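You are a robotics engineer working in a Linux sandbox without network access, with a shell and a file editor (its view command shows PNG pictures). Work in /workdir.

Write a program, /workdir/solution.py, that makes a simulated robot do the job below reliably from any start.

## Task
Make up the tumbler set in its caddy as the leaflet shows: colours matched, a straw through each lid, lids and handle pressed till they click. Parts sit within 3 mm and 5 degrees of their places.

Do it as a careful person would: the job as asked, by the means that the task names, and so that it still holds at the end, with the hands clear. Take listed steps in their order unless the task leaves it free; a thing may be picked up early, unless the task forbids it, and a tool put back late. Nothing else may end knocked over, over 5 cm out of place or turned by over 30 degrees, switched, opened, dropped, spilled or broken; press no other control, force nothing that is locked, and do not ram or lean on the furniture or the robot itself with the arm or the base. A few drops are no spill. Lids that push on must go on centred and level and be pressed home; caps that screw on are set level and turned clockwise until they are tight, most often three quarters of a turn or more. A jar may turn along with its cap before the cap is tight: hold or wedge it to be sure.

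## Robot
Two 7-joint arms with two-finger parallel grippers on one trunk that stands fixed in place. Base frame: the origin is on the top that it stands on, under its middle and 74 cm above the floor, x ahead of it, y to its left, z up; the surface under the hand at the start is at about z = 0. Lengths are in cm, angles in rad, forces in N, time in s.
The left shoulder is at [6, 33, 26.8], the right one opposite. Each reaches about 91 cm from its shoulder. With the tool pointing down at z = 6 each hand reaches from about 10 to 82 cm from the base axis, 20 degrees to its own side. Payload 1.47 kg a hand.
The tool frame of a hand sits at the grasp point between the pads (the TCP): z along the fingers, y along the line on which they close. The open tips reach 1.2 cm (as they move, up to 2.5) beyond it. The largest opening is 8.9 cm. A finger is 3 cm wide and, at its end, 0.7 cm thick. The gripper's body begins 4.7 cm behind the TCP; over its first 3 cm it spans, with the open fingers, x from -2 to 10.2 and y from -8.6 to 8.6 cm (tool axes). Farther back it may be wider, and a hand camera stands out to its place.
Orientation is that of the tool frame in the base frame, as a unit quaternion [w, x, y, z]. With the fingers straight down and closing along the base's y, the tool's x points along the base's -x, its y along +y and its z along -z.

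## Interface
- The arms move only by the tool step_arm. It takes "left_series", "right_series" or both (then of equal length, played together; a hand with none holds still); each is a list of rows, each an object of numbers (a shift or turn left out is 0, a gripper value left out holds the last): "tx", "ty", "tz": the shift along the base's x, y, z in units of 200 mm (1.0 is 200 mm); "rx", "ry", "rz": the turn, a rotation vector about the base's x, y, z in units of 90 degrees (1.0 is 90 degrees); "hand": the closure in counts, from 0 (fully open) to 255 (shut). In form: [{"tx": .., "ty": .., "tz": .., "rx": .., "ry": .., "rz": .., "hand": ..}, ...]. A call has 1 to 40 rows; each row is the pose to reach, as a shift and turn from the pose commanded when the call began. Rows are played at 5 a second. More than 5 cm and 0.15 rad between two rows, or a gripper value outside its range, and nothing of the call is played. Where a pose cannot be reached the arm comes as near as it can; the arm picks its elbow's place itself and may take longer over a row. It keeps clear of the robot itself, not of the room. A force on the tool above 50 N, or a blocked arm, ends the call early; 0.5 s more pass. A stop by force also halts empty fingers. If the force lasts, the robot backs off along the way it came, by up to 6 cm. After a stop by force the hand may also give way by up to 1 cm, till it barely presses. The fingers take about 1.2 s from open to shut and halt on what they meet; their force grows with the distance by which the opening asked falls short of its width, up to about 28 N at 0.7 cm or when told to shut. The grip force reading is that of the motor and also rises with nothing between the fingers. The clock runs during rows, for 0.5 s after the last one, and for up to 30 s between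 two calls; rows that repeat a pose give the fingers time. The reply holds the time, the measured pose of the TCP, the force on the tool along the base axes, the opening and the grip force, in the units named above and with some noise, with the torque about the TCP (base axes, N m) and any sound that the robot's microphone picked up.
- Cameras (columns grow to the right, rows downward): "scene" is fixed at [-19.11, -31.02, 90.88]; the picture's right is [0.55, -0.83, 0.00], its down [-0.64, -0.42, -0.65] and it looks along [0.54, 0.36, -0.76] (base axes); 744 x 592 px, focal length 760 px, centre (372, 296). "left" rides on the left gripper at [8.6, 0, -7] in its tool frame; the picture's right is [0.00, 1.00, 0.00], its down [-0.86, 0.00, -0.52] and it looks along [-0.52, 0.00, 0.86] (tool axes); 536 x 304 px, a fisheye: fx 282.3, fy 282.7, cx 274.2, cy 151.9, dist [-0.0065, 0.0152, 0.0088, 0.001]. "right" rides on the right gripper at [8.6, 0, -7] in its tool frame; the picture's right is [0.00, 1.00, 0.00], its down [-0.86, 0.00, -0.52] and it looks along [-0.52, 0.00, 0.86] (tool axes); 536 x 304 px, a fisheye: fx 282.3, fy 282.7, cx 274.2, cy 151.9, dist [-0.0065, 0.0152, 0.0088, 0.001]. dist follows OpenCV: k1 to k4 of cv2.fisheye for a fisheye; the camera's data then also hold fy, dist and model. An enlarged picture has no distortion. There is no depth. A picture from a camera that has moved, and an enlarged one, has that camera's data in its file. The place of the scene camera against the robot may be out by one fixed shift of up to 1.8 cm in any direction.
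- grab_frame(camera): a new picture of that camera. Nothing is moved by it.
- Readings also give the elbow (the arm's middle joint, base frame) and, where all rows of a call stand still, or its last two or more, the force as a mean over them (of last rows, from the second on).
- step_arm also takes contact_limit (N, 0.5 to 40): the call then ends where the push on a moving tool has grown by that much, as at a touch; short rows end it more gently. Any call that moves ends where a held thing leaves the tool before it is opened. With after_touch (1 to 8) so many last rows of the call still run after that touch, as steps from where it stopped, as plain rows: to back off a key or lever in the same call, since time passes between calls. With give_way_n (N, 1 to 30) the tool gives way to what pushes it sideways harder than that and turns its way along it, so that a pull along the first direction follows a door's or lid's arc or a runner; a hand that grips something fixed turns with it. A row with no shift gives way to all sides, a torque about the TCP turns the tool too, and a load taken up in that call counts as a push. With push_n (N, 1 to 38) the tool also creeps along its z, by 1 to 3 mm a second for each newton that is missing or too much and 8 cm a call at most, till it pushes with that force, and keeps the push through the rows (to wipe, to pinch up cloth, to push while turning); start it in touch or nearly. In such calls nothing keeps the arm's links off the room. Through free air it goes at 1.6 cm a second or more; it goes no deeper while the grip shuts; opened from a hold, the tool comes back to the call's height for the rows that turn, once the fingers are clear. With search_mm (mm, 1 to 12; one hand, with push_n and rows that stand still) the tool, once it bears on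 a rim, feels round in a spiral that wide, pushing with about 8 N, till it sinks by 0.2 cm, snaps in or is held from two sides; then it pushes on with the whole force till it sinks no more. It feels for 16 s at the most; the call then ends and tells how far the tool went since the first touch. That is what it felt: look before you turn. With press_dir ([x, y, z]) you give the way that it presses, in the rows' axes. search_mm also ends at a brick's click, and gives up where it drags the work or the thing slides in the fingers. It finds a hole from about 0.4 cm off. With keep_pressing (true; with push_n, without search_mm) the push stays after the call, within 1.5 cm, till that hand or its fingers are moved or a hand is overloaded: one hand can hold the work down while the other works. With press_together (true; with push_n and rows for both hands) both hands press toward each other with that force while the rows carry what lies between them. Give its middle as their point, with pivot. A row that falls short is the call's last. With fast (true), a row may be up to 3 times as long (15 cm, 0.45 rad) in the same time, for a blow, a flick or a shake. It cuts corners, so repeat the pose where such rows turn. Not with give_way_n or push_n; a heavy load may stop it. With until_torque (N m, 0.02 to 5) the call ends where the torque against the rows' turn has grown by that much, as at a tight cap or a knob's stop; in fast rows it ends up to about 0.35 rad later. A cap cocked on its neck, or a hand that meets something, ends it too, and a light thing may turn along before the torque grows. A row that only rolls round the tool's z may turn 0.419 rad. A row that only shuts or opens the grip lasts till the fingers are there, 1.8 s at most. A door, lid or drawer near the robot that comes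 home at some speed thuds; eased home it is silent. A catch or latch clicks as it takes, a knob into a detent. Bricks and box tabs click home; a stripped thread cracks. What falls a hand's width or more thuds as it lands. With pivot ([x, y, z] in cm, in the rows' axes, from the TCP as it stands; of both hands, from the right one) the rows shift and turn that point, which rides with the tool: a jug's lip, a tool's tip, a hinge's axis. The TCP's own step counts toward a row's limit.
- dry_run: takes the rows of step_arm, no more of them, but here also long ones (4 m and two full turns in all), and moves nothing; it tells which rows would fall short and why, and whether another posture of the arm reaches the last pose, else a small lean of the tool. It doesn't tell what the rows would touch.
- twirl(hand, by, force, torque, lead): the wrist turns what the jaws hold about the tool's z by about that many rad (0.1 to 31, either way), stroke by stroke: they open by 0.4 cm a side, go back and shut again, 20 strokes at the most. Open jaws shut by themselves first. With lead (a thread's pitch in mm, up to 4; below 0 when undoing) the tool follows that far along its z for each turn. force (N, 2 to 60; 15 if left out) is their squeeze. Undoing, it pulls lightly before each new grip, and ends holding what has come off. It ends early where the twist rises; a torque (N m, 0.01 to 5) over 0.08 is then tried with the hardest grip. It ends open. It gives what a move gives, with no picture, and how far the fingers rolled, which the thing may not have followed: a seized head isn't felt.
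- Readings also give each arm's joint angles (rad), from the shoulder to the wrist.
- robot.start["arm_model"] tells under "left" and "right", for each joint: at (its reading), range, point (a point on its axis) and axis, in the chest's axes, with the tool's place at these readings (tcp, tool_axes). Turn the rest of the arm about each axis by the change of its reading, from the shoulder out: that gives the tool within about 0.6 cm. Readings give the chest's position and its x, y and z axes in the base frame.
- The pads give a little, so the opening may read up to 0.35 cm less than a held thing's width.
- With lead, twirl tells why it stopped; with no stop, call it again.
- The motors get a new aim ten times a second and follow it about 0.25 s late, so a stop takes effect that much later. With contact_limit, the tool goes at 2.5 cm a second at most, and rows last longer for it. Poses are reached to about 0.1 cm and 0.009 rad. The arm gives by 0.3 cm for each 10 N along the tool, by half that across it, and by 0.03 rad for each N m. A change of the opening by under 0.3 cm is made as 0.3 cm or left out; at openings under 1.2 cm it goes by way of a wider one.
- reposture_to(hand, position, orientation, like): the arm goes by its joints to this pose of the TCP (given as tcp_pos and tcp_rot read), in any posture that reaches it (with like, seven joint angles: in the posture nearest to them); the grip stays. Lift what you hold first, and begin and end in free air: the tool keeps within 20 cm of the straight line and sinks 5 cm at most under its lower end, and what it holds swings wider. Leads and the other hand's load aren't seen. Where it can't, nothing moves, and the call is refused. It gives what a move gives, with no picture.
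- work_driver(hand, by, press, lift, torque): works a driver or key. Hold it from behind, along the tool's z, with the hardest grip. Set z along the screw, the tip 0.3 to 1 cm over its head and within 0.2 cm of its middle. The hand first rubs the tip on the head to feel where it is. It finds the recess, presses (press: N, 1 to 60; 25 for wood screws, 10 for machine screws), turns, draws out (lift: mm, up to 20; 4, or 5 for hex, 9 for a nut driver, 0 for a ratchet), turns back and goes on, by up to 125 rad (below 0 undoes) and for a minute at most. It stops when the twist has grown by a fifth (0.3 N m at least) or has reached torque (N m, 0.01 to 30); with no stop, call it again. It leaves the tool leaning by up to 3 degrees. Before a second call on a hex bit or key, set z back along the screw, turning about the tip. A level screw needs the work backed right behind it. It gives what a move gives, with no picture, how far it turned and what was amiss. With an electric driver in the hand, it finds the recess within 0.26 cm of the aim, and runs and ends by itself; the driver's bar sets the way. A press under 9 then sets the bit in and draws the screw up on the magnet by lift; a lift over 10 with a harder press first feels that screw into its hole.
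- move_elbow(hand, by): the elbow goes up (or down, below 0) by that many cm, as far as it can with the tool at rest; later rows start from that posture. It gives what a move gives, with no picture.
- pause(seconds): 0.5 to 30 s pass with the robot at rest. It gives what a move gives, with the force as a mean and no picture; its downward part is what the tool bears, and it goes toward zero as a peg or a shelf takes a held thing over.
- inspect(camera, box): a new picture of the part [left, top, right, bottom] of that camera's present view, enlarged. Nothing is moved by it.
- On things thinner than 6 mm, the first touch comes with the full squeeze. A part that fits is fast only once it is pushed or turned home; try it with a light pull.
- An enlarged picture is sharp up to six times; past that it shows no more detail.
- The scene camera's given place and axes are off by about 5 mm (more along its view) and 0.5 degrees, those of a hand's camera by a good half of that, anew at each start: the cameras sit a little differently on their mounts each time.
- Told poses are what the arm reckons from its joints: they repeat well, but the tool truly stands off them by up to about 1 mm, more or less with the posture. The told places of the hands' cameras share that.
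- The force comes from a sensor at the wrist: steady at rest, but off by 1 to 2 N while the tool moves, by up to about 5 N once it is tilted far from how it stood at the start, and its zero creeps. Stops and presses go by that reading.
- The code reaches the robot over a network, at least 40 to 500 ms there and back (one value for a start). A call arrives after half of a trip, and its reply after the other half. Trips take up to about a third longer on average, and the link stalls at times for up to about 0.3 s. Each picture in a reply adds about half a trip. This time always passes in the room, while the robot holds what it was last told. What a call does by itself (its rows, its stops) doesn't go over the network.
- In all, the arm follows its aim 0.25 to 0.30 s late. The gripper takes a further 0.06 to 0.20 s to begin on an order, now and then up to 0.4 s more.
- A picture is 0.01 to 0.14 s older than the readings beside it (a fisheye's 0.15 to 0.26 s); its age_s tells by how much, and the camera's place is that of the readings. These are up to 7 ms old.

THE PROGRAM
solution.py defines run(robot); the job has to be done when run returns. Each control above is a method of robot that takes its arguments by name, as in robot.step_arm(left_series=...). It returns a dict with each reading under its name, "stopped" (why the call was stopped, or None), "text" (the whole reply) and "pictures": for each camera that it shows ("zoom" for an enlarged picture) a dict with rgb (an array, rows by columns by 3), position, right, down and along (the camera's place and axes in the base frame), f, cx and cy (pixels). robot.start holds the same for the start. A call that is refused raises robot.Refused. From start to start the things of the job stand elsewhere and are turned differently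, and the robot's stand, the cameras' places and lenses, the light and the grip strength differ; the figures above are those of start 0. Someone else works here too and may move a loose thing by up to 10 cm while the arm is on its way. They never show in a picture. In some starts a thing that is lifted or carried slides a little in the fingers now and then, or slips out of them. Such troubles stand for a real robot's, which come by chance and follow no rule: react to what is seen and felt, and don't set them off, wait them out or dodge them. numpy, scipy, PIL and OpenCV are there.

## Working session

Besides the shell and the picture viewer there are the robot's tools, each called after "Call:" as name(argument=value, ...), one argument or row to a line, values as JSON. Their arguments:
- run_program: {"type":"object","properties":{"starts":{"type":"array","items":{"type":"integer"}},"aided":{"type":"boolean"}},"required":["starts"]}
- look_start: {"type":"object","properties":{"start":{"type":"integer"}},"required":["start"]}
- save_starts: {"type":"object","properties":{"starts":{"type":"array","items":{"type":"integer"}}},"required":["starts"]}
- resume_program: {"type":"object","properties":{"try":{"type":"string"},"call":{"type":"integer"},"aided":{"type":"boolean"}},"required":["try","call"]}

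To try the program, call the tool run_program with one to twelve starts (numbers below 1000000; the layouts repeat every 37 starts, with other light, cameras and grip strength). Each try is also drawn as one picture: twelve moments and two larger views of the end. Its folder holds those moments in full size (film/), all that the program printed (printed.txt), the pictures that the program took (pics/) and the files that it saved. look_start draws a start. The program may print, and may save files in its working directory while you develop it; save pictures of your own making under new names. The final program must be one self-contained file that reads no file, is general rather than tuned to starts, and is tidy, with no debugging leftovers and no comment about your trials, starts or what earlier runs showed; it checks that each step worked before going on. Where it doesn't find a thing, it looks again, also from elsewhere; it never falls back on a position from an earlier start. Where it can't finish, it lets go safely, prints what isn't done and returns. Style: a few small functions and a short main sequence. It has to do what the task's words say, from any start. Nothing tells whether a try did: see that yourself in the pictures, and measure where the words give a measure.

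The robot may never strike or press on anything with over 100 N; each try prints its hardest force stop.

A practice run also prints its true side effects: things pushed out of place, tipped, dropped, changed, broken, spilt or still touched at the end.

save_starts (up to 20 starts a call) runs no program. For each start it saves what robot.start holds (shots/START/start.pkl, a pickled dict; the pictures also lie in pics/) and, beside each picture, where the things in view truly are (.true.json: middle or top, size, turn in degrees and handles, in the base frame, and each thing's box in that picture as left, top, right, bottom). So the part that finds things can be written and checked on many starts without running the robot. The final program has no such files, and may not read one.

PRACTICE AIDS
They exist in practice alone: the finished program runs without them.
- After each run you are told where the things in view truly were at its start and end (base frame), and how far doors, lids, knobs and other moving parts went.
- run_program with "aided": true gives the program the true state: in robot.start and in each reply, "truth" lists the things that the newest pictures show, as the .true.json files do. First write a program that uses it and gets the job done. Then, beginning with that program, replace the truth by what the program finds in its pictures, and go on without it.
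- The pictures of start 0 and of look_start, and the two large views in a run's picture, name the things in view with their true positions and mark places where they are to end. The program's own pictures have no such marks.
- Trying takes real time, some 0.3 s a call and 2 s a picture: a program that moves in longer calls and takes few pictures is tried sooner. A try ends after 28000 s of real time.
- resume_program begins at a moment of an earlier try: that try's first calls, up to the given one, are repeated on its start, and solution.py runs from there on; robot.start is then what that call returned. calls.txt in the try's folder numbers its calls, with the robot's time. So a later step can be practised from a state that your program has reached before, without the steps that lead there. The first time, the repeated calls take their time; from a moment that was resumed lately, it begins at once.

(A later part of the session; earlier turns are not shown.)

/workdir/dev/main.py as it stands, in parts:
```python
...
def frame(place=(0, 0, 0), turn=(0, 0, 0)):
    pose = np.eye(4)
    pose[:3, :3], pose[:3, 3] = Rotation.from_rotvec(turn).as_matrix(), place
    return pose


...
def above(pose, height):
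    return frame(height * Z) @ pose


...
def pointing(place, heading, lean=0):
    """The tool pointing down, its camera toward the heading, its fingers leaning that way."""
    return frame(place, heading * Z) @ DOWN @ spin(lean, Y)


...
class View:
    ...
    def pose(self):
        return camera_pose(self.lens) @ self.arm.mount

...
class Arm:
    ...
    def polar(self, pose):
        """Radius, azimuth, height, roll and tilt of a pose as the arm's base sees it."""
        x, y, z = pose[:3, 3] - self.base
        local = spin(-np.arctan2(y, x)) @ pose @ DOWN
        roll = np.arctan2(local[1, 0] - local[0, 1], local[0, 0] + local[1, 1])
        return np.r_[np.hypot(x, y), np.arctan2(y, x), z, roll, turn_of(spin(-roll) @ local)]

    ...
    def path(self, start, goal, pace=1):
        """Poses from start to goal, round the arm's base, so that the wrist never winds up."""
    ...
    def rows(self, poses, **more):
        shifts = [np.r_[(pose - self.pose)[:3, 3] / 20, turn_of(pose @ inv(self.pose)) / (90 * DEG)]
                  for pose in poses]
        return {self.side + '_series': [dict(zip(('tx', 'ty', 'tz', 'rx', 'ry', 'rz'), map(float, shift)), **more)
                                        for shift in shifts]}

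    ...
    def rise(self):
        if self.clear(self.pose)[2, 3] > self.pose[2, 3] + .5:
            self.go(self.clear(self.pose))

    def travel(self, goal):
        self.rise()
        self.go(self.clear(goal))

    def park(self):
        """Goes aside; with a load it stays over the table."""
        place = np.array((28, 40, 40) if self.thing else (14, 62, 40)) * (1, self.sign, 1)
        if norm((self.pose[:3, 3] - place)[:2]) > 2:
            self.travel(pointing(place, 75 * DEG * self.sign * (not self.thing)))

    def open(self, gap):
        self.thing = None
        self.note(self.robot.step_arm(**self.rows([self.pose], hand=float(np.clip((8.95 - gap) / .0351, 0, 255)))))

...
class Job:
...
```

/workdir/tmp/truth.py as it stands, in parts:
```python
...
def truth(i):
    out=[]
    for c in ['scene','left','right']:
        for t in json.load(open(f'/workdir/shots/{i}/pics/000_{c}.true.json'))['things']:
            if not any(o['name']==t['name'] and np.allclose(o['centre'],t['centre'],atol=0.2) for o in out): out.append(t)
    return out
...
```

```bash
cd /workdir; cat runs/016_start6/log.txt; cat runs/016_start6/calls.txt; sed -n '/pick blue tumbler/,/Trouble/p' runs/016_start2/log.txt | head -50 | cut -c1-170; for s in 1 4 5; do echo == $s; grep -B8 -A6 Trouble runs/016_start$s/log.txt | cut -c1-200; done
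```

```text
   0     0 survey
Trouble: the right hand did not get through: out of reach
   5     6 survey
Trouble: the right hand did not get through: out of reach
   8     8 survey
Trouble: the right hand did not get through: out of reach
  11    11 survey
Trouble: the right hand did not get through: out of reach
Not done: pink tumbler, green tumbler, blue tumbler, pink lid, green lid, blue lid, pink straw, green straw, blue straw, handle
1 1.1 s step_arm
2 2.1 s step_arm
3 4.3 s step_arm
4 5.2 s step_arm
5 6.0 s step_arm
6 6.8 s step_arm
7 7.6 s step_arm
8 8.5 s step_arm
9 9.3 s step_arm
10 10.1 s step_arm
11 11.0 s step_arm
12 11.8 s step_arm
13 12.6 s step_arm
14 13.5 s step_arm
15 18.1 s step_arm
16 21.9 s step_arm
17 22.8 s step_arm
  99   193 pick blue tumbler
 103   201 dry right hand would fall short: row 11, 12, 13 (row 11: the arm would meet the other arm; short by 13.1 cm and 5.
 104   201 dry left hand would fall short: row 5, 6, 7 (row 5: the arm would meet the robot's body; short by 0.9 cm and 0.017
 105   201 dry left hand would fall short: row 8, 9, 10, 11, 12, 13 (row 8: the arm would meet the robot's body; short by 0.3
 106   201 dry right hand would fall short: row 10, 11, 12, 13 (row 10: the arm would meet the robot's body; short by 4.2 cm 
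 107   201 dry left hand would fall short: row 8, 9, 10, 11, 12 (row 8: the arm would meet the robot's body; short by 0.5 cm 
 108   201 dry left hand would fall short: row 10, 11, 12, 13 (row 10: the arm would meet the robot's body; short by 2.3 cm a
 109   201 dry left hand would fall short: row 6, 7 (row 6: the arm would meet the robot's body; short by 2.4 cm and 0.0 rad;
 110   201 dry left hand would fall short: row 5, 6, 7 (row 5: the arm would meet the robot's body; short by 1.2 cm and 0.017
 111   201 dry right hand would fall short: row 9, 10, 11, 12, 13 (row 9: the arm would meet the robot's body; short by 2.9 c
 112   201 dry right hand would fall short: row 11, 12, 13 (row 11: the arm would meet the other arm; short by 11.3 cm and 0.
 113   201 dry right hand would fall short: row 11, 12, 13 (row 11: the arm would meet the other arm; short by 11.2 cm and 0.
 114   201 dry right hand would fall short: row 11, 12, 13 (row 11: the arm would meet the other arm; short by 10.1 cm and 0.
 115   201 dry right hand would fall short: row 9, 10, 11, 12, 13 (row 9: the arm would meet the robot's body; short by 2.7 c
 116   201 dry right hand would fall short: row 11, 12, 13 (row 11: the arm would meet the other arm; short by 11.3 cm and 0.
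 117   201 dry right hand would fall short: row 11, 12, 13 (row 11: the arm would meet the other arm; short by 12.4 cm and 0.
 118   201 dry right hand would fall short: row 11, 12, 13 (row 11: the arm would meet the other arm; short by 9.0 cm and 3.7
 119   201 dry right hand would fall short: row 11, 12, 13 (row 11: the arm would meet the other arm; short by 12.5 cm and 5.
 120   201 dry right hand would fall short: row 10, 11, 12, 13 (row 10: the arm would meet the robot's body; short by 3.9 cm 
 121   201 dry right hand would fall short: row 11, 12, 13 (row 11: the arm would meet the other arm; short by 13.7 cm and 0.
 122   201 dry right hand would fall short: row 11, 12, 13 (row 11: the arm would meet the other arm; short by 9.1 cm and 0.0
 123   201 dry right hand would fall short: row 11, 12, 13 (row 11: the arm would meet the other arm; short by 8.6 cm and 0.0
 124   201 dry right hand would fall short: row 11, 12, 13 (row 11: the arm would meet the other arm; short by 12.5 cm and 0.
 125   201 dry right hand would fall short: row 9, 10, 11, 12, 13 (row 9: joint 7 at its end (1 is at the shoulder); short by
 126   201 dry right hand would fall short: row 11, 12, 13 (row 11: the arm would meet the other arm; short by 8.9 cm and 0.0
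 127   201 dry right hand would fall short: row 11, 12, 13 (row 11: the arm would meet the other arm; short by 13.9 cm and 0.
 128   201 dry right hand would fall short: row 11, 12, 13 (row 11: the arm would meet the other arm; short by 13.3 cm and 0.
 129   201 dry right hand would fall short: row 9, 10, 11, 12, 13 (row 9: joint 7 at its end (1 is at the shoulder); short by
 130   201 dry right hand would fall short: row 11, 12, 13 (row 11: the arm would meet the other arm; short by 11.2 cm and 0.
 131   201 dry right hand would fall short: row 8, 9, 10, 11, 12, 13 (row 8: joint 7 at its end (1 is at the shoulder); short
 132   201 dry right hand would fall short: row 11, 12, 13 (row 11: the arm would meet the other arm; short by 11.5 cm and 0.
 133   201 dry right hand would fall short: row 11, 12, 13 (row 11: the arm would meet the other arm; short by 12.2 cm and 0.
 134   201 dry right hand would fall short: row 9, 10, 11, 12, 13 (row 9: joint 7 at its end (1 is at the shoulder); short by
 135   201 dry right hand would fall short: row 11, 12, 13 (row 11: the arm would meet the other arm; short by 8.9 cm and 0.0
 136   201 dry right hand would fall short: row 7, 8, 9, 10, 11, 12, 13 (row 7: the arm would meet the robot's body; short by
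 137   201 dry right hand would fall short: row 11, 12, 13 (row 11: the arm would meet the other arm; short by 10.1 cm and 0.
 138   201 dry right hand would fall short: row 8, 9, 10, 11, 12, 13 (row 8: joint 7 at its end (1 is at the shoulder); short
 139   201 dry right hand would fall short: row 11, 12, 13 (row 11: the arm would meet the other arm; short by 12.2 cm and 0.
 140   201 dry right hand would fall short: row 11, 12, 13 (row 11: the arm would meet the other arm; short by 9.1 cm and 0.0
 141   201 dry right hand would fall short: row 8, 9, 10, 11, 12, 13 (row 8: joint 7 at its end (1 is at the shoulder); short
 142   201 dry right hand would fall short: row 9, 10, 11, 12, 13 (row 9: joint 7 at its end (1 is at the shoulder); short by
 143   201 dry right hand would fall short: row 11, 12, 13 (row 11: the arm would meet the other arm; short by 11.6 cm and 0.
 144   201 dry right hand would fall short: row 11, 12, 13 (row 11: the arm would meet the other arm; short by 11.0 cm and 0.
 145   201 dry right hand would fall short: row 7, 8, 9, 10, 11, 12, 13 (row 7: the arm would meet the robot's body; short by
 146   201 dry right hand would fall short: row 7, 8, 9, 10, 11, 12, 13 (row 7: the arm would meet the robot's body; short by
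 147   201 dry right hand would fall short: row 10, 11, 12, 13 (row 10: joint 7 at its end (1 is at the shoulder); short by 3
 148   201 dry right hand would fall short: row 11, 12, 13 (row 11: the arm would meet the other arm; short by 10.9 cm and 0.
 149   201 dry right hand would fall short: row 7, 8, 9, 10, 11, 12, 13 (row 7: the arm would meet the robot's body; short by
 150   201 dry right hand would fall short: row 11, 12, 13 (row 11: the arm would meet the other arm; short by 11.3 cm and 0.
 151   201 dry right hand would fall short: row 11, 12, 13 (row 11: the arm would meet the other arm; short by 10.1 cm and 0.
== 1
 139   300   fit#20 confirm q0.83 d[-0.08  0.04  0.  ] t[ 0.  0. -0.] -> [40.26  7.09 12.1 ]
 139   300 press pink lid
 144   307   fit#21 confirm q0.89 d[-0.06  0.01  0.  ] t[ 0.  0. -0.] -> [40.28  7.07 12.1 ]
 147   318     touch left True [40.3   7.04 16.2 ] roll -2 tilt [-0.07 -0.15  0.  ] gap 2.62 F [-0.4 -0.2  0.4]
 152   323 heard: snap
 152   323     click at [40.33  7.04 16.1 ] F [-3.9  2.2 18.2]
 153   325 pick green lid
 162   350   fit#22 pick q0.96 d[-0.26  0.33  0.  ] t[0. 0. 0.] -> [42.24 -9.17  0.  ]
Trouble: the right hand did not get through: stopped in row 3 (right hand): the force on the tool changed by as much as was asked; the commanded pose now lies on the row's line, as far along as the to
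 165   357 survey
 170   375     click at [19.03 12.01 41.96] F [ 0.  -0.3  0.5]
 195   429   fit#23 locate_caddy q0.20 d[0.12 0.03 0.  ] t[0.  0.  0.4] -> [34.62  8.01  0.  ]
 195   429   fit#24 survey q0.48 d[ 0.31 -0.4  -0.21] t[-1.6  0.7 75.8] -> [ 44.52 -23.58   0.44]
 195   429     gl:(45.5,-13.5) bl:(15.0,18.5) ps:(26.5,-16.5) gs:(26.0,-11.5) bs:(27.0,-21.5) hh:(44.5,-23.6 ax[-0.92 -0.22  0.32])
 195   429 pick green lid
== 4
 103   214 place left
 106   219   fit#14 place q0.83 d[ 0.02 -0.05  0.  ] t[0. 0. 0.] -> [ 31.06 -12.59   0.  ]
 107   219   fit#15 regard q0.70 d[-0.05  0.05 -0.12] t[-0.1 -0.1  0. ] -> [ 27.41 -15.1   30.99]
 107   219     held blue tumbler truth-est [ 0.13  0.02 -0.08] tilt 0 est 0.6
 110   233     touch left True [ 31.19 -12.55  11.63] roll -84 tilt [-0.12 14.97  0.  ] gap 4.87 F [-0.4 -0.3  0.5]
 113   236   fit#16 confirm q0.77 d[0.01 0.05 0.  ] t[0. 0. 0.] -> [ 31.09 -12.62   0.6 ]
 113   236 pick pink lid
 119   252   fit#17 pick q0.98 d[-0.4   0.08  0.  ] t[0. 0. 0.] -> [42.1  22.08  0.  ]
Trouble: the fingers missed the pink lid
 123   262 survey
 150   319   fit#18 locate_caddy q0.23 d[0.25 0.18 0.  ] t[ 0.   0.  -2.1] -> [34.78 -8.36  0.  ]
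 150   319   fit#19 survey q0.46 d[ 0.26 -0.16  0.53] t[ -0.1   0.7 166.7] -> [ 43.67 -22.94   0.54]
 150   319     pl:(44.5,17.5) gl:(16.0,-17.5) bl:(17.0,4.0) ps:(19.5,-38.5) gs:(22.5,-34.5) bs:(25.5,-30.5) hh:(43.7,-22.9 ax[-0.35 -0.94  0.  ])
 150   319 pick pink lid
 152   327 dry left hand would fall short: row 7, 8, 9, 10 (row 7: joint 3, 7 at its end (1 is at the shoulder); short by 2.3
== 5
 141   286   fit#20 confirm q0.94 d[0.04 0.04 0.  ] t[ 0.  0. -0.] -> [24.99 12.38 12.1 ]
 141   286 press pink lid
 146   290   fit#21 confirm q0.89 d[ 0.06 -0.    0.  ] t[ 0.  0. -0.] -> [24.99 12.43 12.1 ]
 149   300     touch left True [25.03 12.36 16.17] roll 4 tilt [0.21 0.09 0.  ] gap 2.56 F [ 0.4 -0.2  0.4]
 152   302 heard: snap
 152   302     click at [25.08 12.35 16.05] F [-2.   1.1 12.2]
 153   304 pick green lid
 160   321   fit#22 pick q0.99 d[-0.46 -0.12  0.  ] t[0. 0. 0.] -> [ 17.04 -42.62   0.  ]
Trouble: the fingers missed the green lid
 164   331 survey
 168   344     click at [18.99 11.99 42.01] F [ 0.  -0.1 -0.2]
 193   390   fit#23 locate_caddy q0.18 d[-0.13 -0.2   0.  ] t[ 0.  0. -1.] -> [30.67 11.16  0.  ]
 193   390   fit#24 survey q0.50 d[-0.12 -0.33  0.15] t[-0.4  0.9  1.5] -> [30.15 -5.91  0.92]
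 193   390     gl:(22.5,-46.5) bl:(13.5,7.0) ps:(35.0,-21.5) gs:(35.5,-16.5) bs:(36.0,-11.5) hh:(30.1,-5.9 ax[-0.62 -0.78 -0.02])
 193   390 pick green lid
--
 354   718     seize left None [32.92  4.68 45.8 ] roll 52 tilt [-43.91   4.04   0.  ] gap 1.2 F [-0.2  2.8  0.3]
 357   725 place left
 360   731     click at [30.7  12.4  42.84] F [ 0.1  0.4 -0.4]
 361   731   fit#49 locate_caddy q0.39 d[-0.1  -0.01  0.  ] t[ 0.   0.  -0.4] -> [30.77 11.15  0.  ]
 362   731   fit#50 place q0.96 d[-0.04 -0.02  0.  ] t[0. 0. 0.] -> [30.81 11.16  0.  ]
 363   731   fit#51 regard q0.82 d[-0.01  0.05 -0.2 ] t[-0.1 -0.5  0. ] -> [30.68 12.33 42.03]
 363   731     held handle truth-est [ 0.    0.06 -0.4 ] tilt 0 est 0.5
 366   742     touch left True [30.94 11.33 26.12] roll -63 tilt [ 0.58 -0.74 -0.  ] gap 1.2 F [-0.2  0.5  0.1]
Trouble: the handle did not go into its place
 367   743 place left
 371   746   fit#52 locate_caddy q0.37 d[-0.01  0.03  0.  ] t[ 0.  0. -0.] -> [30.78 11.13  0.  ]
 372   746   fit#53 place q0.92 d[-0.04 -0.02  0.  ] t[ 0.  0. -0.] -> [30.82 11.13  0.  ]
 373   746   fit#54 regard q0.87 d[ 0.01  0.02 -0.04] t[ 0.1 -0.   0. ] -> [30.98 12.62 41.65]
 373   746     held handle truth-est [-0.    0.09 -0.42] tilt 0 est 0.0
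 377   761     touch left True [30.89 11.25 22.86] roll -63 tilt [ 0.13 -0.39  0.  ] gap 1.2 F [-1.   1.   0.2]
```

```bash
cd /workdir && grep -h -E "held|click at" runs/016_start*/log.txt | cut -c11- | sort -k1,1 -k3,3 | awk '{print}' | cut -c1-100; grep -c dry runs/016_start*/log.txt
```

```text
     click at [ 26.94 -22.01  30.05] F [-0.4  0.  -0.2]
     click at [ 30.95 -12.51  29.95] F [-1.4 -0.1 -0.3]
     click at [ 31.13 -12.81  16.1 ] F [-2.2  3.3 21.9]
     click at [ 45.53 -13.5   30.  ] F [-0.5 -0.2  0.2]
     click at [15.67 19.23 16.14] F [-2.8  0.6 16.6]
     click at [16.68  9.17 30.  ] F [-0.3  0.   0.3]
     click at [16.7   8.98 16.1 ] F [-0.8 -1.8 11.1]
     click at [18.99 11.99 42.01] F [ 0.  -0.1 -0.2]
     click at [19.   14.33 26.08] F [-0.9 -0.6 25.1]
     click at [19.03 12.01 41.96] F [ 0.  -0.3  0.5]
     click at [24.8  14.91 16.09] F [-1.3 -4.1 18.1]
     click at [25.08 12.35 16.05] F [-2.   1.1 12.2]
     click at [28.97  3.65 16.13] F [-1.1 -3.4 18.2]
     click at [30.7  12.4  42.84] F [ 0.1  0.4 -0.4]
     click at [30.75 11.12 25.99] F [ 0.   0.6 14. ]
     click at [30.88  3.3  16.1 ] F [-2.3  1.8 22.2]
     click at [32.23  5.61 29.93] F [ 0.2  0.6 -0.4]
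     click at [32.27  5.6  16.03] F [-1.1  1.2 14.2]
     click at [32.43 13.21 16.09] F [-1.1  2.1 18.9]
     click at [32.82 -2.7  16.12] F [-0.6 -2.1 18.3]
     click at [32.95 15.01 55.35] F [0.4 0.9 0.6]
     click at [32.98 12.03 57.72] F [ 0.1 -0.2  0.5]
     click at [32.98 13.93 54.64] F [-0.1  0.   0.1]
     click at [32.99 14.14 54.73] F [-1.6 -0.1  0.4]
     click at [34.49 15.23 29.98] F [ 0.3  0.5 -0.5]
     click at [34.64  7.89 26.06] F [-2.   1.7 15. ]
     click at [34.72 -8.23 26.07] F [ 1.8  0.6 22.8]
     click at [34.78 -6.94 42.79] F [-1.8 -0.3  0.2]
     click at [34.78 15.21 16.02] F [-2.5  1.2 18.6]
     click at [35.05  2.52 26.07] F [ 0.5  1.2 16.7]
     click at [35.09  9.43 42.85] F [ 0.2 -0.4  0.5]
     click at [35.13  4.09 42.75] F [ 0.1 -0.4  0.2]
     click at [35.29  8.48 16.1 ] F [-1.7  1.8 10.8]
     click at [35.31 -1.73 16.12] F [-1.1  0.7 15. ]
     click at [36.47 -2.92 16.13] F [-1.7 -3.8 18.1]
     click at [38.11  3.36 26.06] F [-1.9 -1.3 12.7]
     click at [38.69  6.95 16.1 ] F [-1.8  1.6 20. ]
     click at [40.33  7.04 16.1 ] F [-3.9  2.2 18.2]
     click at [40.52 -9.51 16.08] F [ 0.1  1.6 19.3]
     click at [44.09  3.44 16.09] F [-2.3  1.6 14.4]
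     held blue lid truth-est [ 0.07  0.09 -0.09] tilt 0 est 0.0
     held blue lid truth-est [-0.05  0.19 -0.02] tilt 0 est 0.0
     held blue lid truth-est [-0.1   0.03 -0.09] tilt 0 est 0.7
     held blue lid truth-est [-0.18  0.06 -0.08] tilt 0 est 0.0
     held blue lid truth-est [0.2  0.16 0.24] tilt 0 est 0.3
     held blue lid truth-est [0.21 0.23 0.14] tilt 0 est 0.0
     held green lid truth-est [-0.01 -0.08 -0.01] tilt 1 est 0.0
     held green lid truth-est [-0.02  0.11 -0.01] tilt 0 est 0.0
     held green lid truth-est [0.13 0.17 0.09] tilt 0 est 1.8
     held green lid truth-est [0.14 0.08 0.15] tilt 0 est 0.7
     held green lid truth-est [0.16 0.27 0.04] tilt 0 est 0.7
     held green lid truth-est [0.19 0.11 0.13] tilt 0 est 1.7
     held pink lid truth-est [ 0.05  0.15 -0.05] tilt 0 est 0.3
     held pink lid truth-est [ 0.07  0.05 -0.  ] tilt 0 est 0.0
     held pink lid truth-est [-0.02 -0.04  0.05] tilt 0 est 0.6
     held pink lid truth-est [-0.03  0.22 -0.13] tilt 0 est 0.3
     held pink lid truth-est [-0.17  0.07 -0.07] tilt 0 est 0.4
     held pink lid truth-est [-0.21  0.15 -0.13] tilt 0 est 0.5
     held blue straw truth-est [ 0.02 -0.17 -0.05] tilt 1 est 1.1
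     held blue straw truth-est [ 0.35 -0.    0.16] tilt 1 est 0.7
     held blue straw truth-est [-0.    0.2   0.02] tilt 1 est 0.5
     held blue straw truth-est [0.1  0.28 0.06] tilt 0 est 0.0
     held blue straw truth-est [0.26 0.08 0.12] tilt 1 est 1.3
     held blue straw truth-est [0.32 0.11 0.11] tilt 1 est 1.3
     held green straw truth-est [ 0.03 -0.17 -0.1 ] tilt 0 est 0.8
     held green straw truth-est [0.03 0.08 0.14] tilt 1 est 0.0
     held green straw truth-est [0.06 0.17 0.05] tilt 1 est 1.0
     held green straw truth-est [0.15 0.18 0.02] tilt 0 est 0.9
     held green straw truth-est [0.16 0.3  0.18] tilt 0 est 0.0
     held green straw truth-est [0.24 0.12 0.11] tilt 1 est 1.1
     held pink straw truth-est [-0.05 -0.21 -0.15] tilt 1 est 0.9
     held pink straw truth-est [-0.06 -0.14 -0.01] tilt 1 est 0.7
     held pink straw truth-est [0.2  0.15 0.09] tilt 1 est 1.4
     held pink straw truth-est [0.21 0.13 0.13] tilt 0 est 0.0
     held pink straw truth-est [0.25 0.17 0.04] tilt 1 est 1.4
     held pink straw truth-est [0.33 0.07 0.16] tilt 0 est 0.6
     held handle truth-est [ 0.    0.06 -0.4 ] tilt 0 est 0.5
     held handle truth-est [ 0.06 -0.09  0.08] tilt 1 est 0.8
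     held handle truth-est [ 0.07  0.13 -0.52] tilt 0 est 0.6
     held handle truth-est [-0.    0.09 -0.42] tilt 0 est 0.0
     held handle truth-est [-0.05  0.05 -0.03] tilt 1 est 0.5
     held handle truth-est [-0.09 -0.13 -0.04] tilt 1 est 1.0
     held handle truth-est [0.02 0.19 0.09] tilt 0 est 1.0
     held blue tumbler truth-est [ 0.13  0.02 -0.08] tilt 0 est 0.6
     held blue tumbler truth-est [-0.04 -0.04 -0.04] tilt 1 est 0.6
     held blue tumbler truth-est [-0.05  0.01 -0.11] tilt 0 est 0.5
     held blue tumbler truth-est [-0.05  0.07 -0.04] tilt 0 est 0.0
     held blue tumbler truth-est [-0.1   0.17 -0.24] tilt 0 est 0.0
     held blue tumbler truth-est [0.13 0.06 0.01] tilt 0 est 0.0
     held green tumbler truth-est [ 0.    0.12 -0.09] tilt 0 est 0.4
     held green tumbler truth-est [ 0.05  0.14 -0.1 ] tilt 0 est 0.5
     held green tumbler truth-est [ 0.08  0.01 -0.04] tilt 0 est 0.0
     held green tumbler truth-est [-0.05 -0.21 -0.41] tilt 2 est 0.7
     held green tumbler truth-est [-0.11  0.05 -0.01] tilt 0 est 0.9
     held green tumbler truth-est [-0.12  0.13 -0.21] tilt 0 est 0.8
     held green tumbler truth-est [-0.16 -0.06 -0.1 ] tilt 0 est 0.6
     held pink tumbler truth-est [ 0.07  0.1  -0.05] tilt 0 est 0.0
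     held pink tumbler truth-est [ 0.08  0.13 -0.06] tilt 0 est 0.6
     held pink tumbler truth-est [-0.03  0.04 -0.04] tilt 0 est 0.4
     held pink tumbler truth-est [-0.04 -0.09 -0.12] tilt 0 est 0.7
     held pink tumbler truth-est [-0.18 -0.04 -0.14] tilt 0 est 0.3
     held pink tumbler truth-est [0.18 0.21 0.09] tilt 0 est 0.8
     held pink tumbler truth-est [0.19 0.08 0.14] tilt 1 est 0.0
runs/016_start0/log.txt:8
runs/016_start1/log.txt:8
runs/016_start2/log.txt:316
runs/016_start3/log.txt:0
runs/016_start4/log.txt:2
runs/016_start5/log.txt:0
runs/016_start6/log.txt:0
runs/016_start7/log.txt:3
```

```bash
cd /workdir && cat tmp/truth.py | head -30; python - <<'E'
import sys,pickle,numpy as np
sys.path.insert(0,'dev'); sys.path.insert(0,'tmp')
import main as M
from truth import truth
np.set_printoptions(precision=2,suppress=True,linewidth=170)
class R: pass
for i in range(37):
    r=R(); r.start=pickle.load(open(f'shots/{i}/start.pkl','rb')); r.start.setdefault('text','')
    o=[]
    for s in('left','right'):
        a=M.Arm(r,s); v=a.polar(a.pose); o.append('%s az%4.0f roll%5.0f j7 %5.0f j1 %4.0f'%(a.pose[:3,3],v[1]/M.DEG,v[3]/M.DEG,r.start[s+'_joint angles'][6]/M.DEG,r.start[s+'_joint angles'][0]/M.DEG))
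    print(i,*o)
print({k:v for k,v in r.start['arm_model']['left'].items()})
E
```

```text
import json, pickle, numpy as np
def truth(i):
    out=[]
    for c in ['scene','left','right']:
        for t in json.load(open(f'/workdir/shots/{i}/pics/000_{c}.true.json'))['things']:
            if not any(o['name']==t['name'] and np.allclose(o['centre'],t['centre'],atol=0.2) for o in out): out.append(t)
    return out
if __name__=='__main__':
  for i in range(37):
    T=truth(i); d=pickle.load(open(f'/workdir/shots/{i}/start.pkl','rb'))
    g=lambda n:[t for t in T if t['name']==n]
    f=lambda ts:' '.join('(%.0f,%.0f)'%tuple(t['centre'][:2]) for t in ts)
    fy=lambda ts:' '.join('(%.0f,%.0f,y%d,t%d)'%(*t['centre'][:2],t['yaw'],t['tilt']) for t in ts)
    print(i,'cad',fy(g('tumbler caddy')),'tum',f(g('straw tumbler')),'lid',f(g('straw lid')),'h',fy(g('caddy handle')),'blk',fy(g('straw block')),'leaf',fy(g('tumbler leaflet')), 'z',g('tumbler caddy')[0]['foot_top_z'][0])
0 [36.   15.42 31.74] az -30 roll -150 j7  -138 j1   61 [ 35.8  -15.87  36.11] az  30 roll  150 j7  -138 j1   64
1 [37.35 11.76 32.8 ] az -34 roll -146 j7  -141 j1   51 [ 40.43 -22.5   30.28] az  17 roll  163 j7  -138 j1   78
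2 [38.99  3.99 29.05] az -41 roll -139 j7  -140 j1   32 [ 46.51 -44.39  25.43] az -16 roll -164 j7   155 j1  -64
3 [38.62 -6.62 31.78] az -51 roll -129 j7  -129 j1   45 [ 36.94 -52.37  33.  ] az -32 roll -148 j7   139 j1  -59
4 [38.55 -6.86 35.57] az -51 roll -129 j7  -129 j1   48 [ 37.7  -52.66  33.36] az -32 roll -148 j7   140 j1  -58
5 [44.59 12.32 26.53] az -28 roll -152 j7  -149 j1   51 [ 40.54 -22.3   30.94] az  17 roll  163 j7  -138 j1   78
6 [43.2  16.66 27.87] az -24 roll -156 j7  -141 j1   81 [ 43.4  -33.03  27.88] az  -0 roll -180 j7  -140 j1   84
7 [36.37 14.53 33.48] az -31 roll -149 j7  -138 j1   61 [ 34.34 -18.88  35.02] az  26 roll  153 j7  -138 j1   61
8 [44.37 13.18 25.52] az -27 roll -153 j7  -151 j1   40 [ 43.2  -16.88  27.98] az  23 roll  157 j7  -140 j1   83
9 [38.81  5.23 29.22] az -40 roll -140 j7  -140 j1   40 [ 39.84 -38.45  28.35] az  -9 roll -171 j7   150 j1  -58
10 [46.18 -1.23 30.1 ] az -40 roll -140 j7  -138 j1   30 [ 33.67 -31.88  34.94] az   2 roll  177 j7  -142 j1   65
11 [37.14 12.17 34.31] az -34 roll -147 j7  -142 j1   49 [ 66.51 -32.96  21.63] az   0 roll -180 j7   166 j1   32
12 [39.02  2.95 29.93] az -42 roll -138 j7  -139 j1   31 [ 47.02 -43.55  26.89] az -14 roll -166 j7   153 j1  -74
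13 [44.04 14.19 28.86] az -26 roll -154 j7  -152 j1   40 [ 41.01 -21.47  27.61] az  18 roll  162 j7  -138 j1   78
14 [38.44  7.52 34.48] az -38 roll -142 j7  -140 j1   47 [ 33.81 -19.78  34.61] az  25 roll  155 j7  -138 j1   62
15 [39.74 23.68 30.7 ] az -15 roll -165 j7  -135 j1   81 [38.22 -8.71 31.13] az  37 roll  143 j7  -141 j1   45
16 [35.69 16.06 36.06] az -30 roll -150 j7  -139 j1   61 [ 36.28 -14.94  31.16] az  31 roll  149 j7  -138 j1   62
17 [43.63 15.31 27.17] az -25 roll -155 j7  -152 j1   40 [ 43.2  -26.61  33.  ] az  10 roll  170 j7  -137 j1   89
18 [46.14  3.67 25.72] az -36 roll -144 j7  -143 j1   23 [ 42.2  -48.2   29.35] az -23 roll -157 j7   145 j1  -67
19 [38.19  8.67 31.93] az -37 roll -143 j7  -141 j1   48 [ 41.56 -36.45  30.3 ] az  -6 roll -174 j7   155 j1  -57
20 [34.86 17.86 35.53] az -28 roll -152 j7  -139 j1   61 [ 43.5  -15.96  25.79] az  24 roll  155 j7  -141 j1   83
21 [39.57 24.06 33.23] az -15 roll -165 j7  -139 j1   76 [ 44.82 -11.55  26.79] az  29 roll  151 j7  -151 j1   33
22 [45.73 23.07 25.39] az -14 roll -166 j7  -147 j1   80 [ 43.59 -15.59  25.86] az  25 roll  155 j7  -141 j1   83
23 [39.09 -2.44 35.87] az -47 roll -133 j7  -133 j1   44 [ 40.96 -49.27  26.29] az -25 roll -155 j7   142 j1  -69
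24 [38.59  6.67 34.32] az -39 roll -141 j7  -142 j1   36 [ 34.8  -30.47  35.02] az   5 roll  175 j7  -146 j1   60
25 [38.69  6.15 34.1 ] az -39 roll -141 j7  -141 j1   36 [ 38.55 -25.67  32.65] az  13 roll  167 j7  -139 j1   73
26 [48.99  3.77 35.63] az -34 roll -146 j7  -144 j1   18 [ 37.46 -27.19  32.93] az  10 roll  170 j7  -140 j1   71
27 [36.9  13.   31.28] az -33 roll -147 j7  -143 j1   46 [ 37.15 -12.12  39.37] az  34 roll  146 j7  -140 j1   57
28 [46.31 23.95 30.28] az -13 roll -167 j7  -152 j1   72 [ 46.08 -17.96  26.97] az  21 roll  159 j7  -134 j1  101
29 [45.48  8.48 26.69] az -32 roll -148 j7  -148 j1   27 [ 50.33 -34.87  28.54] az  -2 roll -178 j7   160 j1  -81
30 [35.   17.61 32.61] az -28 roll -152 j7  -138 j1   62 [ 45.07 -10.56  27.03] az  30 roll  150 j7  -150 j1   30
31 [42.65 18.04 25.84] az -22 roll -158 j7  -154 j1   39 [ 41.02 -21.53  27.24] az  18 roll  162 j7  -138 j1   78
32 [39.59 24.04 32.54] az -15 roll -165 j7  -139 j1   76 [55.92 -7.12 27.07] az  27 roll  153 j7  -147 j1    3
33 [38.15  9.1  35.77] az -37 roll -143 j7  -141 j1   48 [ 42.25 -18.81  29.32] az  21 roll  159 j7  -139 j1   81
34 [54.98  2.5  25.66] az -32 roll -148 j7  -141 j1   10 [ 45.33 -41.64  30.53] az -12 roll -168 j7   153 j1  -66
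35 [39.03  3.06 27.88] az -42 roll -138 j7  -139 j1   32 [ 37.44 -27.19  32.37] az  10 roll  170 j7  -139 j1   72
36 [37.86 10.12 32.54] az -36 roll -144 j7  -141 j1   49 [ 39.81 -23.72  27.86] az  15 roll  164 j7  -137 j1   76
{'at': [0.86219, -0.30194, -0.20351, 2.06333, -0.06178, 1.37462, -2.46179], 'range': [[-3.05433, 3.05433], [-2.02458, 2.05949], [-3.05433, 3.05433], [-0.05236, 3.15905], [-3.05433, 3.05433], [-1.65806, 3.10669], [-3.05433, 3.05433]], 'point': [[6.0, 33.0, 0.0], [6.0, 33.0, 0.0], [0.33, 39.62, 27.98], [4.33, 36.58, 29.51], [31.93, 14.88, 30.42], [31.93, 14.88, 30.42], [37.84, 10.11, 20.72]], 'axis': [[0.0, 0.0, -1.0], [0.7593, 0.6507, 0.0], [0.1935, -0.2258, -0.9548], [0.6182, 0.7838, -0.0601], [-0.7628, 0.6166, 0.1949], [0.6287, 0.7777, 0.0004], [-0.0003, -0.0003, 1.0]], 'slides': [False, False, False, False, False, False, False], 'tcp': [37.84, 10.11, 5.74], 'tool_axes': [[-1.0, 0.0, -0.0003], [0.0, 1.0, 0.0003], [0.0003, 0.0003, -1.0]]}
```

```bash
cd /workdir && python - <<'E'
import sys,numpy as np
sys.path.insert(0,'tmp')
from truth import truth
L=[]
for i in range(37):
    for t in truth(i):
        if t['name'] in('straw tumbler','straw lid','steel straw','caddy handle','tumbler caddy'):
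            c=np.array(t['centre'][:2])
            for n,b in(('L',(6,33)),('R',(6,-33)),('mast',(-2,0))):
                d=np.linalg.norm(c-b)
                if d<(17 if n!='mast' else 14) or t['name']=='tumbler caddy' and d<24: L.append((n,t['name'],round(d,1),i,t['centre'][:2],t['yaw']))
for l in sorted(L): print(*l)
E
cat > solution.py <<'E'
import sys,re,pickle
sys.path.insert(0,'/workdir/dev')
import main as M, numpy as np
def run(robot):
    job=M.Job(robot); L,R=job.arms
    def st(tag):
        r=robot.pause(seconds=.5); print(tag,[(np.degrees(r[s+'_joint angles']).round().tolist(),r[s+'_elbow']) for s in('left','right')])
    st('start'); L.rise(); R.rise(); R.park(); L.park(); st('parked')
    L.travel(M.pointing((35,33,35),0)); st('front')
    def test(arm,pose,approach):
        stops=[arm.pose,pose@M.frame(-approach*M.Z),pose]+[M.above(pose,h) for h in(4,10,15,20)]
        poses=[];ends=[]
        for a,b in zip(stops,stops[1:]): poses+=arm.path(a,b,pace=4); ends.append(len(poses))
        t=robot.dry_run(**arm.rows(poses))['text']
        if 'every row' in t: return 'OOOOOO '
        bad=[int(x) for x in re.findall(r'\d+',t.split('(')[0])]
        return ''.join('.' if any(lo<b<=hi for b in bad) else 'O' for lo,hi in zip([0]+ends,ends))+('b' if 'body' in t else 'a' if 'other arm' in t else 'j' if 'joint' in t.split(')')[0] else '?')
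    for p in((10.5,23.1,11),(12.9,25,11)):
        az=L.polar(M.frame(p))[1]
        for lean in(0,15,30,-15,-30):
            print(p,'lean %3d'%lean,*[test(L,M.pointing(p,az+roll*M.DEG,lean*M.DEG),20) for roll in range(-150,151,30)])
    for park in((38,65,40),(19,78,45)):
        L.travel(M.pointing(park,1)); R.travel(M.pointing((30,0,35),1)); st('park %s'%(park,))
        for p in((10.5,23.1,11),(12.9,25,11)):
            az=R.polar(M.frame(p))[1]
            for lean in(0,15,30,-15):
                print(p,'lean %3d'%lean,*[test(R,M.pointing(p,az+roll*M.DEG,lean*M.DEG),20) for roll in range(-120,121,40)])
E
```

```text
L straw lid 11.0 32 [13.8, 40.7] 7.0
L straw lid 11.5 6 [16.2, 38.3] -163.0
L straw lid 11.9 16 [7.3, 21.2] 1.0
L straw lid 11.9 35 [16.5, 38.5] -18.0
L straw lid 12.1 10 [3.1, 21.3] 154.0
L straw lid 12.3 32 [17.2, 27.8] -55.0
L straw lid 12.6 26 [12.8, 22.4] 58.0
L straw lid 12.7 28 [14.2, 23.3] -161.0
L straw lid 12.8 8 [13.4, 22.5] 52.0
L straw lid 12.9 23 [17.3, 39.3] 121.0
L straw lid 13.0 19 [18.9, 31.8] -153.0
L straw lid 14.0 15 [18.7, 27.1] 1.0
L straw lid 14.3 29 [20.3, 32.2] -122.0
L straw lid 14.5 17 [20.3, 35.3] 132.0
L straw lid 14.8 18 [11.0, 19.1] 157.0
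L straw lid 14.8 27 [14.9, 21.2] 140.0
L straw lid 14.9 25 [15.8, 21.8] 122.0
L straw lid 15.1 5 [6.2, 17.9] 171.0
L straw lid 15.3 22 [19.5, 40.2] -143.0
L straw lid 15.3 27 [21.2, 34.3] 109.0
L straw lid 15.6 1 [21.2, 36.5] 26.0
L straw lid 15.9 31 [18.4, 42.9] -118.0
L straw lid 16.4 2 [21.2, 39.1] -70.0
L straw lid 16.7 14 [22.2, 36.9] 156.0
L straw lid 16.8 13 [13.2, 17.8] 68.0
L straw lid 16.8 24 [18.9, 22.2] -132.0
L straw tumbler 10.6 6 [12.9, 25.0] -107.0
L straw tumbler 10.7 11 [15.2, 27.5] 121.0
L straw tumbler 10.9 2 [10.5, 23.1] 72.0
L straw tumbler 13.4 27 [14.8, 43.1] 73.0
L straw tumbler 13.4 28 [16.7, 41.0] 16.0
L straw tumbler 13.7 30 [18.7, 38.2] 28.0
L straw tumbler 13.8 26 [19.8, 32.6] -2.0
L straw tumbler 14.3 33 [20.3, 32.5] 90.0
L straw tumbler 14.6 21 [18.9, 39.8] 56.0
L straw tumbler 14.9 12 [19.9, 38.3] 120.0
L straw tumbler 15.1 35 [16.6, 22.3] 170.0
L straw tumbler 15.5 20 [17.7, 22.9] -42.0
L straw tumbler 16.5 7 [21.3, 39.2] 68.0
L straw tumbler 16.6 4 [21.9, 28.1] -36.0
L straw tumbler 16.8 36 [22.8, 34.0] 122.0
L tumbler caddy 22.8 0 [18.9, 14.2] -85.0
R steel straw 14.9 4 [19.8, -38.6] -128.0
R steel straw 16.5 23 [22.5, -33.2] -107.0
R steel straw 17.0 4 [22.9, -34.6] -128.0
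R straw lid 14.6 5 [17.1, -42.5] -89.0
R straw lid 15.1 35 [20.0, -27.4] 167.0
R straw lid 15.5 28 [10.1, -18.1] -147.0
R straw lid 15.8 12 [19.2, -24.3] -129.0
R straw tumbler 15.6 5 [6.8, -17.4] 173.0
mast straw lid 12.3 23 [9.7, 3.9] -178.0
mast straw lid 13.3 17 [3.9, 11.9] -56.0
mast straw lid 13.6 9 [10.7, -4.8] -159.0
mast straw tumbler 11.8 36 [9.7, 1.4] -40.0
mast straw tumbler 13.3 9 [8.9, 7.6] -65.0
mast straw tumbler 13.8 18 [11.6, 2.3] 117.0
mast tumbler caddy 20.2 2 [18.0, 3.0] 87.0
mast tumbler caddy 22.6 14 [20.0, 5.0] 88.0
mast tumbler caddy 23.4 33 [20.4, 6.7] -77.0
```

Call:
run_program(
  starts=[2],
  aided=true,
)

```text
start 2: the program ran to its end; ended at 70 s after 238 calls; force stops 0; side effects: none; picture: runs/017_start2/film.png
truly, at the start (base frame, cm): tumbler caddy middle [18.0, 3.0, 2.0], turned 87.0 degrees; straw tumbler middle [25.4, 27.9, 6.3], turned 45.0 degrees; steel straw middle [34.5, -18.1, 9.4], turned -95.0 degrees; straw tumbler middle [35.2, 31.8, 6.3], turned 115.0 degrees; steel straw middle [34.0, -23.1, 9.4], turned -95.0 degrees; straw tumbler middle [10.5, 23.1, 6.3], turned 72.0 degrees; steel straw middle [33.6, -28.1, 9.4], turned -95.0 degrees; straw lid middle [24.0, -32.6, 1.1], turned 83.0 degrees; straw lid middle [21.2, 39.1, 1.1], turned -70.0 degrees; straw lid middle [45.7, 5.9, 1.1], turned 103.0 degrees; caddy handle middle [37.5, -36.4, 0.8], turned -27.0 degrees; straw block middle [33.8, -25.6, 2.3], turned -95.0 degrees; tumbler leaflet middle [61.7, -11.4, 13.3], turned -89.0 degrees; tumbler box middle [60.9, 32.3, 9.5], turned -90.0 degrees
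truly, at the end (base frame, cm): tumbler caddy middle [18.0, 3.0, 2.0], turned 87.0 degrees; straw tumbler middle [25.4, 27.9, 6.3], turned 45.0 degrees; steel straw middle [34.5, -18.1, 9.4], turned -95.0 degrees; straw tumbler middle [35.2, 31.8, 6.3], turned 115.0 degrees; steel straw middle [34.0, -23.1, 9.4], turned -95.0 degrees; straw tumbler middle [10.5, 23.1, 6.3], turned 72.0 degrees; steel straw middle [33.6, -28.1, 9.4], turned -95.0 degrees; straw lid middle [24.0, -32.6, 1.1], turned 83.0 degrees; straw lid middle [21.2, 39.1, 1.1], turned -70.0 degrees; straw lid middle [45.7, 5.9, 1.1], turned 103.0 degrees; caddy handle middle [37.5, -36.4, 0.8], turned -27.0 degrees; straw block middle [33.8, -25.6, 2.3], turned -95.0 degrees; tumbler leaflet middle [61.7, -11.4, 13.3], turned -89.0 degrees
lean  30 O....Ob O.....b O.....b ......b ......b .....Ob ......b ......b O.....b O.....b O.....b
(10.5, 23.1, 11) lean -15 ......b ......b O.....b O.....b OOOOOO  OOOOOO  OOOOOO  O.....b O.....b ......b ......b
(10.5, 23.1, 11) lean -30 ......b ......b O.....b O.....b OOOOOO  OOOOOO  OOOOOO  O.....b O.....b ......b ......b
(12.9, 25, 11) lean   0 O...OOb O....Ob ......b .....Ob O...OOb O...OOb O...OOb .....Ob ......b O....Ob O...OOb
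(12.9, 25, 11) lean  15 O...OOb O.....b O.....b ......b ......b ....OOb .....Ob ......b O.....b O.....b O.....b
(12.9, 25, 11) lean  30 O...O.b O.....b O.....b ......b ......b .....Ob ......b ......b O.....b O.....b O.....b
(12.9, 25, 11) lean -15 ......b ......b O.....b O.....b OOOO.Ob OOOOOO  OOOOOO  O.....b O.....b ......b ......b
(12.9, 25, 11) lean -30 ......b ......b O.....b O.....b OOOOOO  OOOOOO  OOOOOO  O.....b O.....b ......b ......b
park (38, 65, 40) [([-34.0, -3.0, -11.0, 92.0, -1.0, 91.0, 13.0], [8.51, 35.8, 56.31]), ([-3.0, -22.0, 47.0, 111.0, 16.0, 85.0, -17.0], [-1.21, -28.7, 55.39])]
(10.5, 23.1, 11) lean   0 ......a ......a ......a ......a ......a ......a ......a
(10.5, 23.1, 11) lean  15 ......a ......a ......a ......a ......a ......a ......a
(10.5, 23.1, 11) lean  30 ......a ......a O.....a O.....a O.....a O.....a ......a
(10.5, 23.1, 11) lean -15 ......a ......a ......a ......a ......a ......a ......a
(12.9, 25, 11) lean   0 ......a ......a ......a ......a ......a ......a ......a
(12.9, 25, 11) lean  15 ......a ......a ......a ......a ......a ......a ......a
(12.9, 25, 11) lean  30 ......a ......a ......b O.....a O.....a O.....a ......?
(12.9, 25, 11) lean -15 O.....a ......a ......a ......a ......a ......a ......a
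park (19, 78, 45) [([-49.0, 4.0, -27.0, 76.0, 2.0, 100.0, -18.0], [8.5, 39.5, 55.81]), ([-3.0, -22.0, 47.0, 111.0, 16.0, 85.0, -17.0], [-1.21, -28.7, 55.39])]
(10.5, 23.1, 11) lean   0 ......a ......a ......a ......a ......a ......a ......a
(10.5, 23.1, 11) lean  15 ......a ......a ......a ......a ......a ......a ......a
(10.5, 23.1, 11) lean  30 ......a ......a O.....a O.....a O.....a O.....a ......a
(10.5, 23.1, 11) lean -15 ......a ......a ......a ......a ......a ......a ......a
(12.9, 25, 11) lean   0 ......a ......a ......a ......a ......a ......a ......a
(12.9, 25, 11) lean  15 ......a ......a ......a ......a ......a ......a ......a
(12.9, 25, 11) lean  30 ......a ......a O.....a O.....a O.....a O.....a ......?
(12.9, 25, 11) lean -15 O.....a ......a ......a ......a ......a ......a ......a
```

```bash
cd /workdir && head -8 runs/017_start2/printed.txt; sed -n '/pick blue tumbler/,/Trouble/p' runs/016_start2/log.txt | grep "dry left" | cut -c1-150
```

```text
start [([32.0, -8.0, 9.0, 115.0, 1.0, 73.0, -140.0], [6.59, 31.7, 56.5]), ([-64.0, -15.0, 44.0, 123.0, 11.0, 68.0, 155.0], [7.62, -27.99, 56.09])]
parked [([-45.0, -35.0, -19.0, 117.0, -10.0, 96.0, 13.0], [-4.2, 25.3, 53.7]), ([-58.0, -33.0, -11.0, 118.0, -6.0, 94.0, 8.0], [-1.0, -23.62, 54.21])]
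front [([-12.0, -37.0, 8.0, 129.0, 5.0, 87.0, -6.0], [-7.09, 29.38, 53.3]), ([-58.0, -33.0, -11.0, 118.0, -6.0, 94.0, 8.0], [-1.0, -23.62, 54.21])]
(10.5, 23.1, 11) lean   0 O...OOb ......b O....Ob O....Ob O...OOb O...OOb O...OOb O....Ob ......b O....Ob O...OOb
(10.5, 23.1, 11) lean  15 O...OOb O.....b O.....b ......b ......b ....OOb ....OOb .....Ob O.....b O.....b O.....b
(10.5, 23.1, 11) lean  30 O....Ob O.....b O.....b ......b ......b .....Ob ......b ......b O.....b O.....b O.....b
(10.5, 23.1, 11) lean -15 ......b ......b O.....b O.....b OOOOOO  OOOOOO  OOOOOO  O.....b O.....b ......b ......b
(10.5, 23.1, 11) lean -30 ......b ......b O.....b O.....b OOOOOO  OOOOOO  OOOOOO  O.....b O.....b ......b ......b
 104   201 dry left hand would fall short: row 5, 6, 7 (row 5: the arm would meet the robot's body; short by 0.9 cm and 0.017
 105   201 dry left hand would fall short: row 8, 9, 10, 11, 12, 13 (row 8: the arm would meet the robot's body; short by 0.3
 107   201 dry left hand would fall short: row 8, 9, 10, 11, 12 (row 8: the arm would meet the robot's body; short by 0.5 cm 
 108   201 dry left hand would fall short: row 10, 11, 12, 13 (row 10: the arm would meet the robot's body; short by 2.3 cm a
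 109   201 dry left hand would fall short: row 6, 7 (row 6: the arm would meet the robot's body; short by 2.4 cm and 0.0 rad;
 110   201 dry left hand would fall short: row 5, 6, 7 (row 5: the arm would meet the robot's body; short by 1.2 cm and 0.017
 212   281 dry left hand would fall short: row 5, 6, 7 (row 5: the arm would meet the robot's body; short by 1.2 cm and 0.017
 213   281 dry left hand would fall short: row 8, 9, 10, 11, 12, 13 (row 8: the arm would meet the robot's body; short by 0.3
 215   281 dry left hand would fall short: row 8, 9, 10, 11, 12 (row 8: the arm would meet the robot's body; short by 0.4 cm 
 216   281 dry left hand would fall short: row 10, 11, 12, 13 (row 10: the arm would meet the robot's body; short by 1.8 cm a
 217   281 dry left hand would fall short: row 6, 7 (row 6: the arm would meet the robot's body; short by 1.9 cm and 0.0 rad;
 218   281 dry left hand would fall short: row 5, 6, 7 (row 5: the arm would meet the robot's body; short by 2.3 cm and 0.052
 320   361 dry left hand would fall short: row 5, 6, 7 (row 5: the arm would meet the robot's body; short by 1.1 cm and 0.017
 321   361 dry left hand would fall short: row 8, 9, 10, 11, 12, 13 (row 8: the arm would meet the robot's body; short by 0.3
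 323   361 dry left hand would fall short: row 8, 9, 10, 11, 12 (row 8: the arm would meet the robot's body; short by 0.4 cm 
 324   361 dry left hand would fall short: row 10, 11, 12, 13 (row 10: the arm would meet the robot's body; short by 1.2 cm a
 325   361 dry left hand would fall short: row 6, 7 (row 6: the arm would meet the robot's body; short by 1.6 cm and 0.0 rad;
 326   361 dry left hand would fall short: row 5, 6, 7 (row 5: the arm would meet the robot's body; short by 2.5 cm and 0.052
 428   440 dry left hand would fall short: row 5, 6, 7 (row 5: the arm would meet the robot's body; short by 1.2 cm and 0.017
 429   440 dry left hand would fall short: row 8, 9, 10, 11, 12, 13 (row 8: the arm would meet the robot's body; short by 0.2
 430   440 dry left hand would fall short: row 8, 9, 10, 11, 12 (row 8: the arm would meet the robot's body; short by 0.4 cm 
 431   440 dry left hand would fall short: row 6, 7 (row 6: the arm would meet the robot's body; short by 1.8 cm and 0.0 rad;
 433   440 dry left hand would fall short: row 10, 11, 12, 13 (row 10: the arm would meet the robot's body; short by 1.7 cm a
 434   440 dry left hand would fall short: row 5, 6, 7 (row 5: the arm would meet the robot's body; short by 2.5 cm and 0.052
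```

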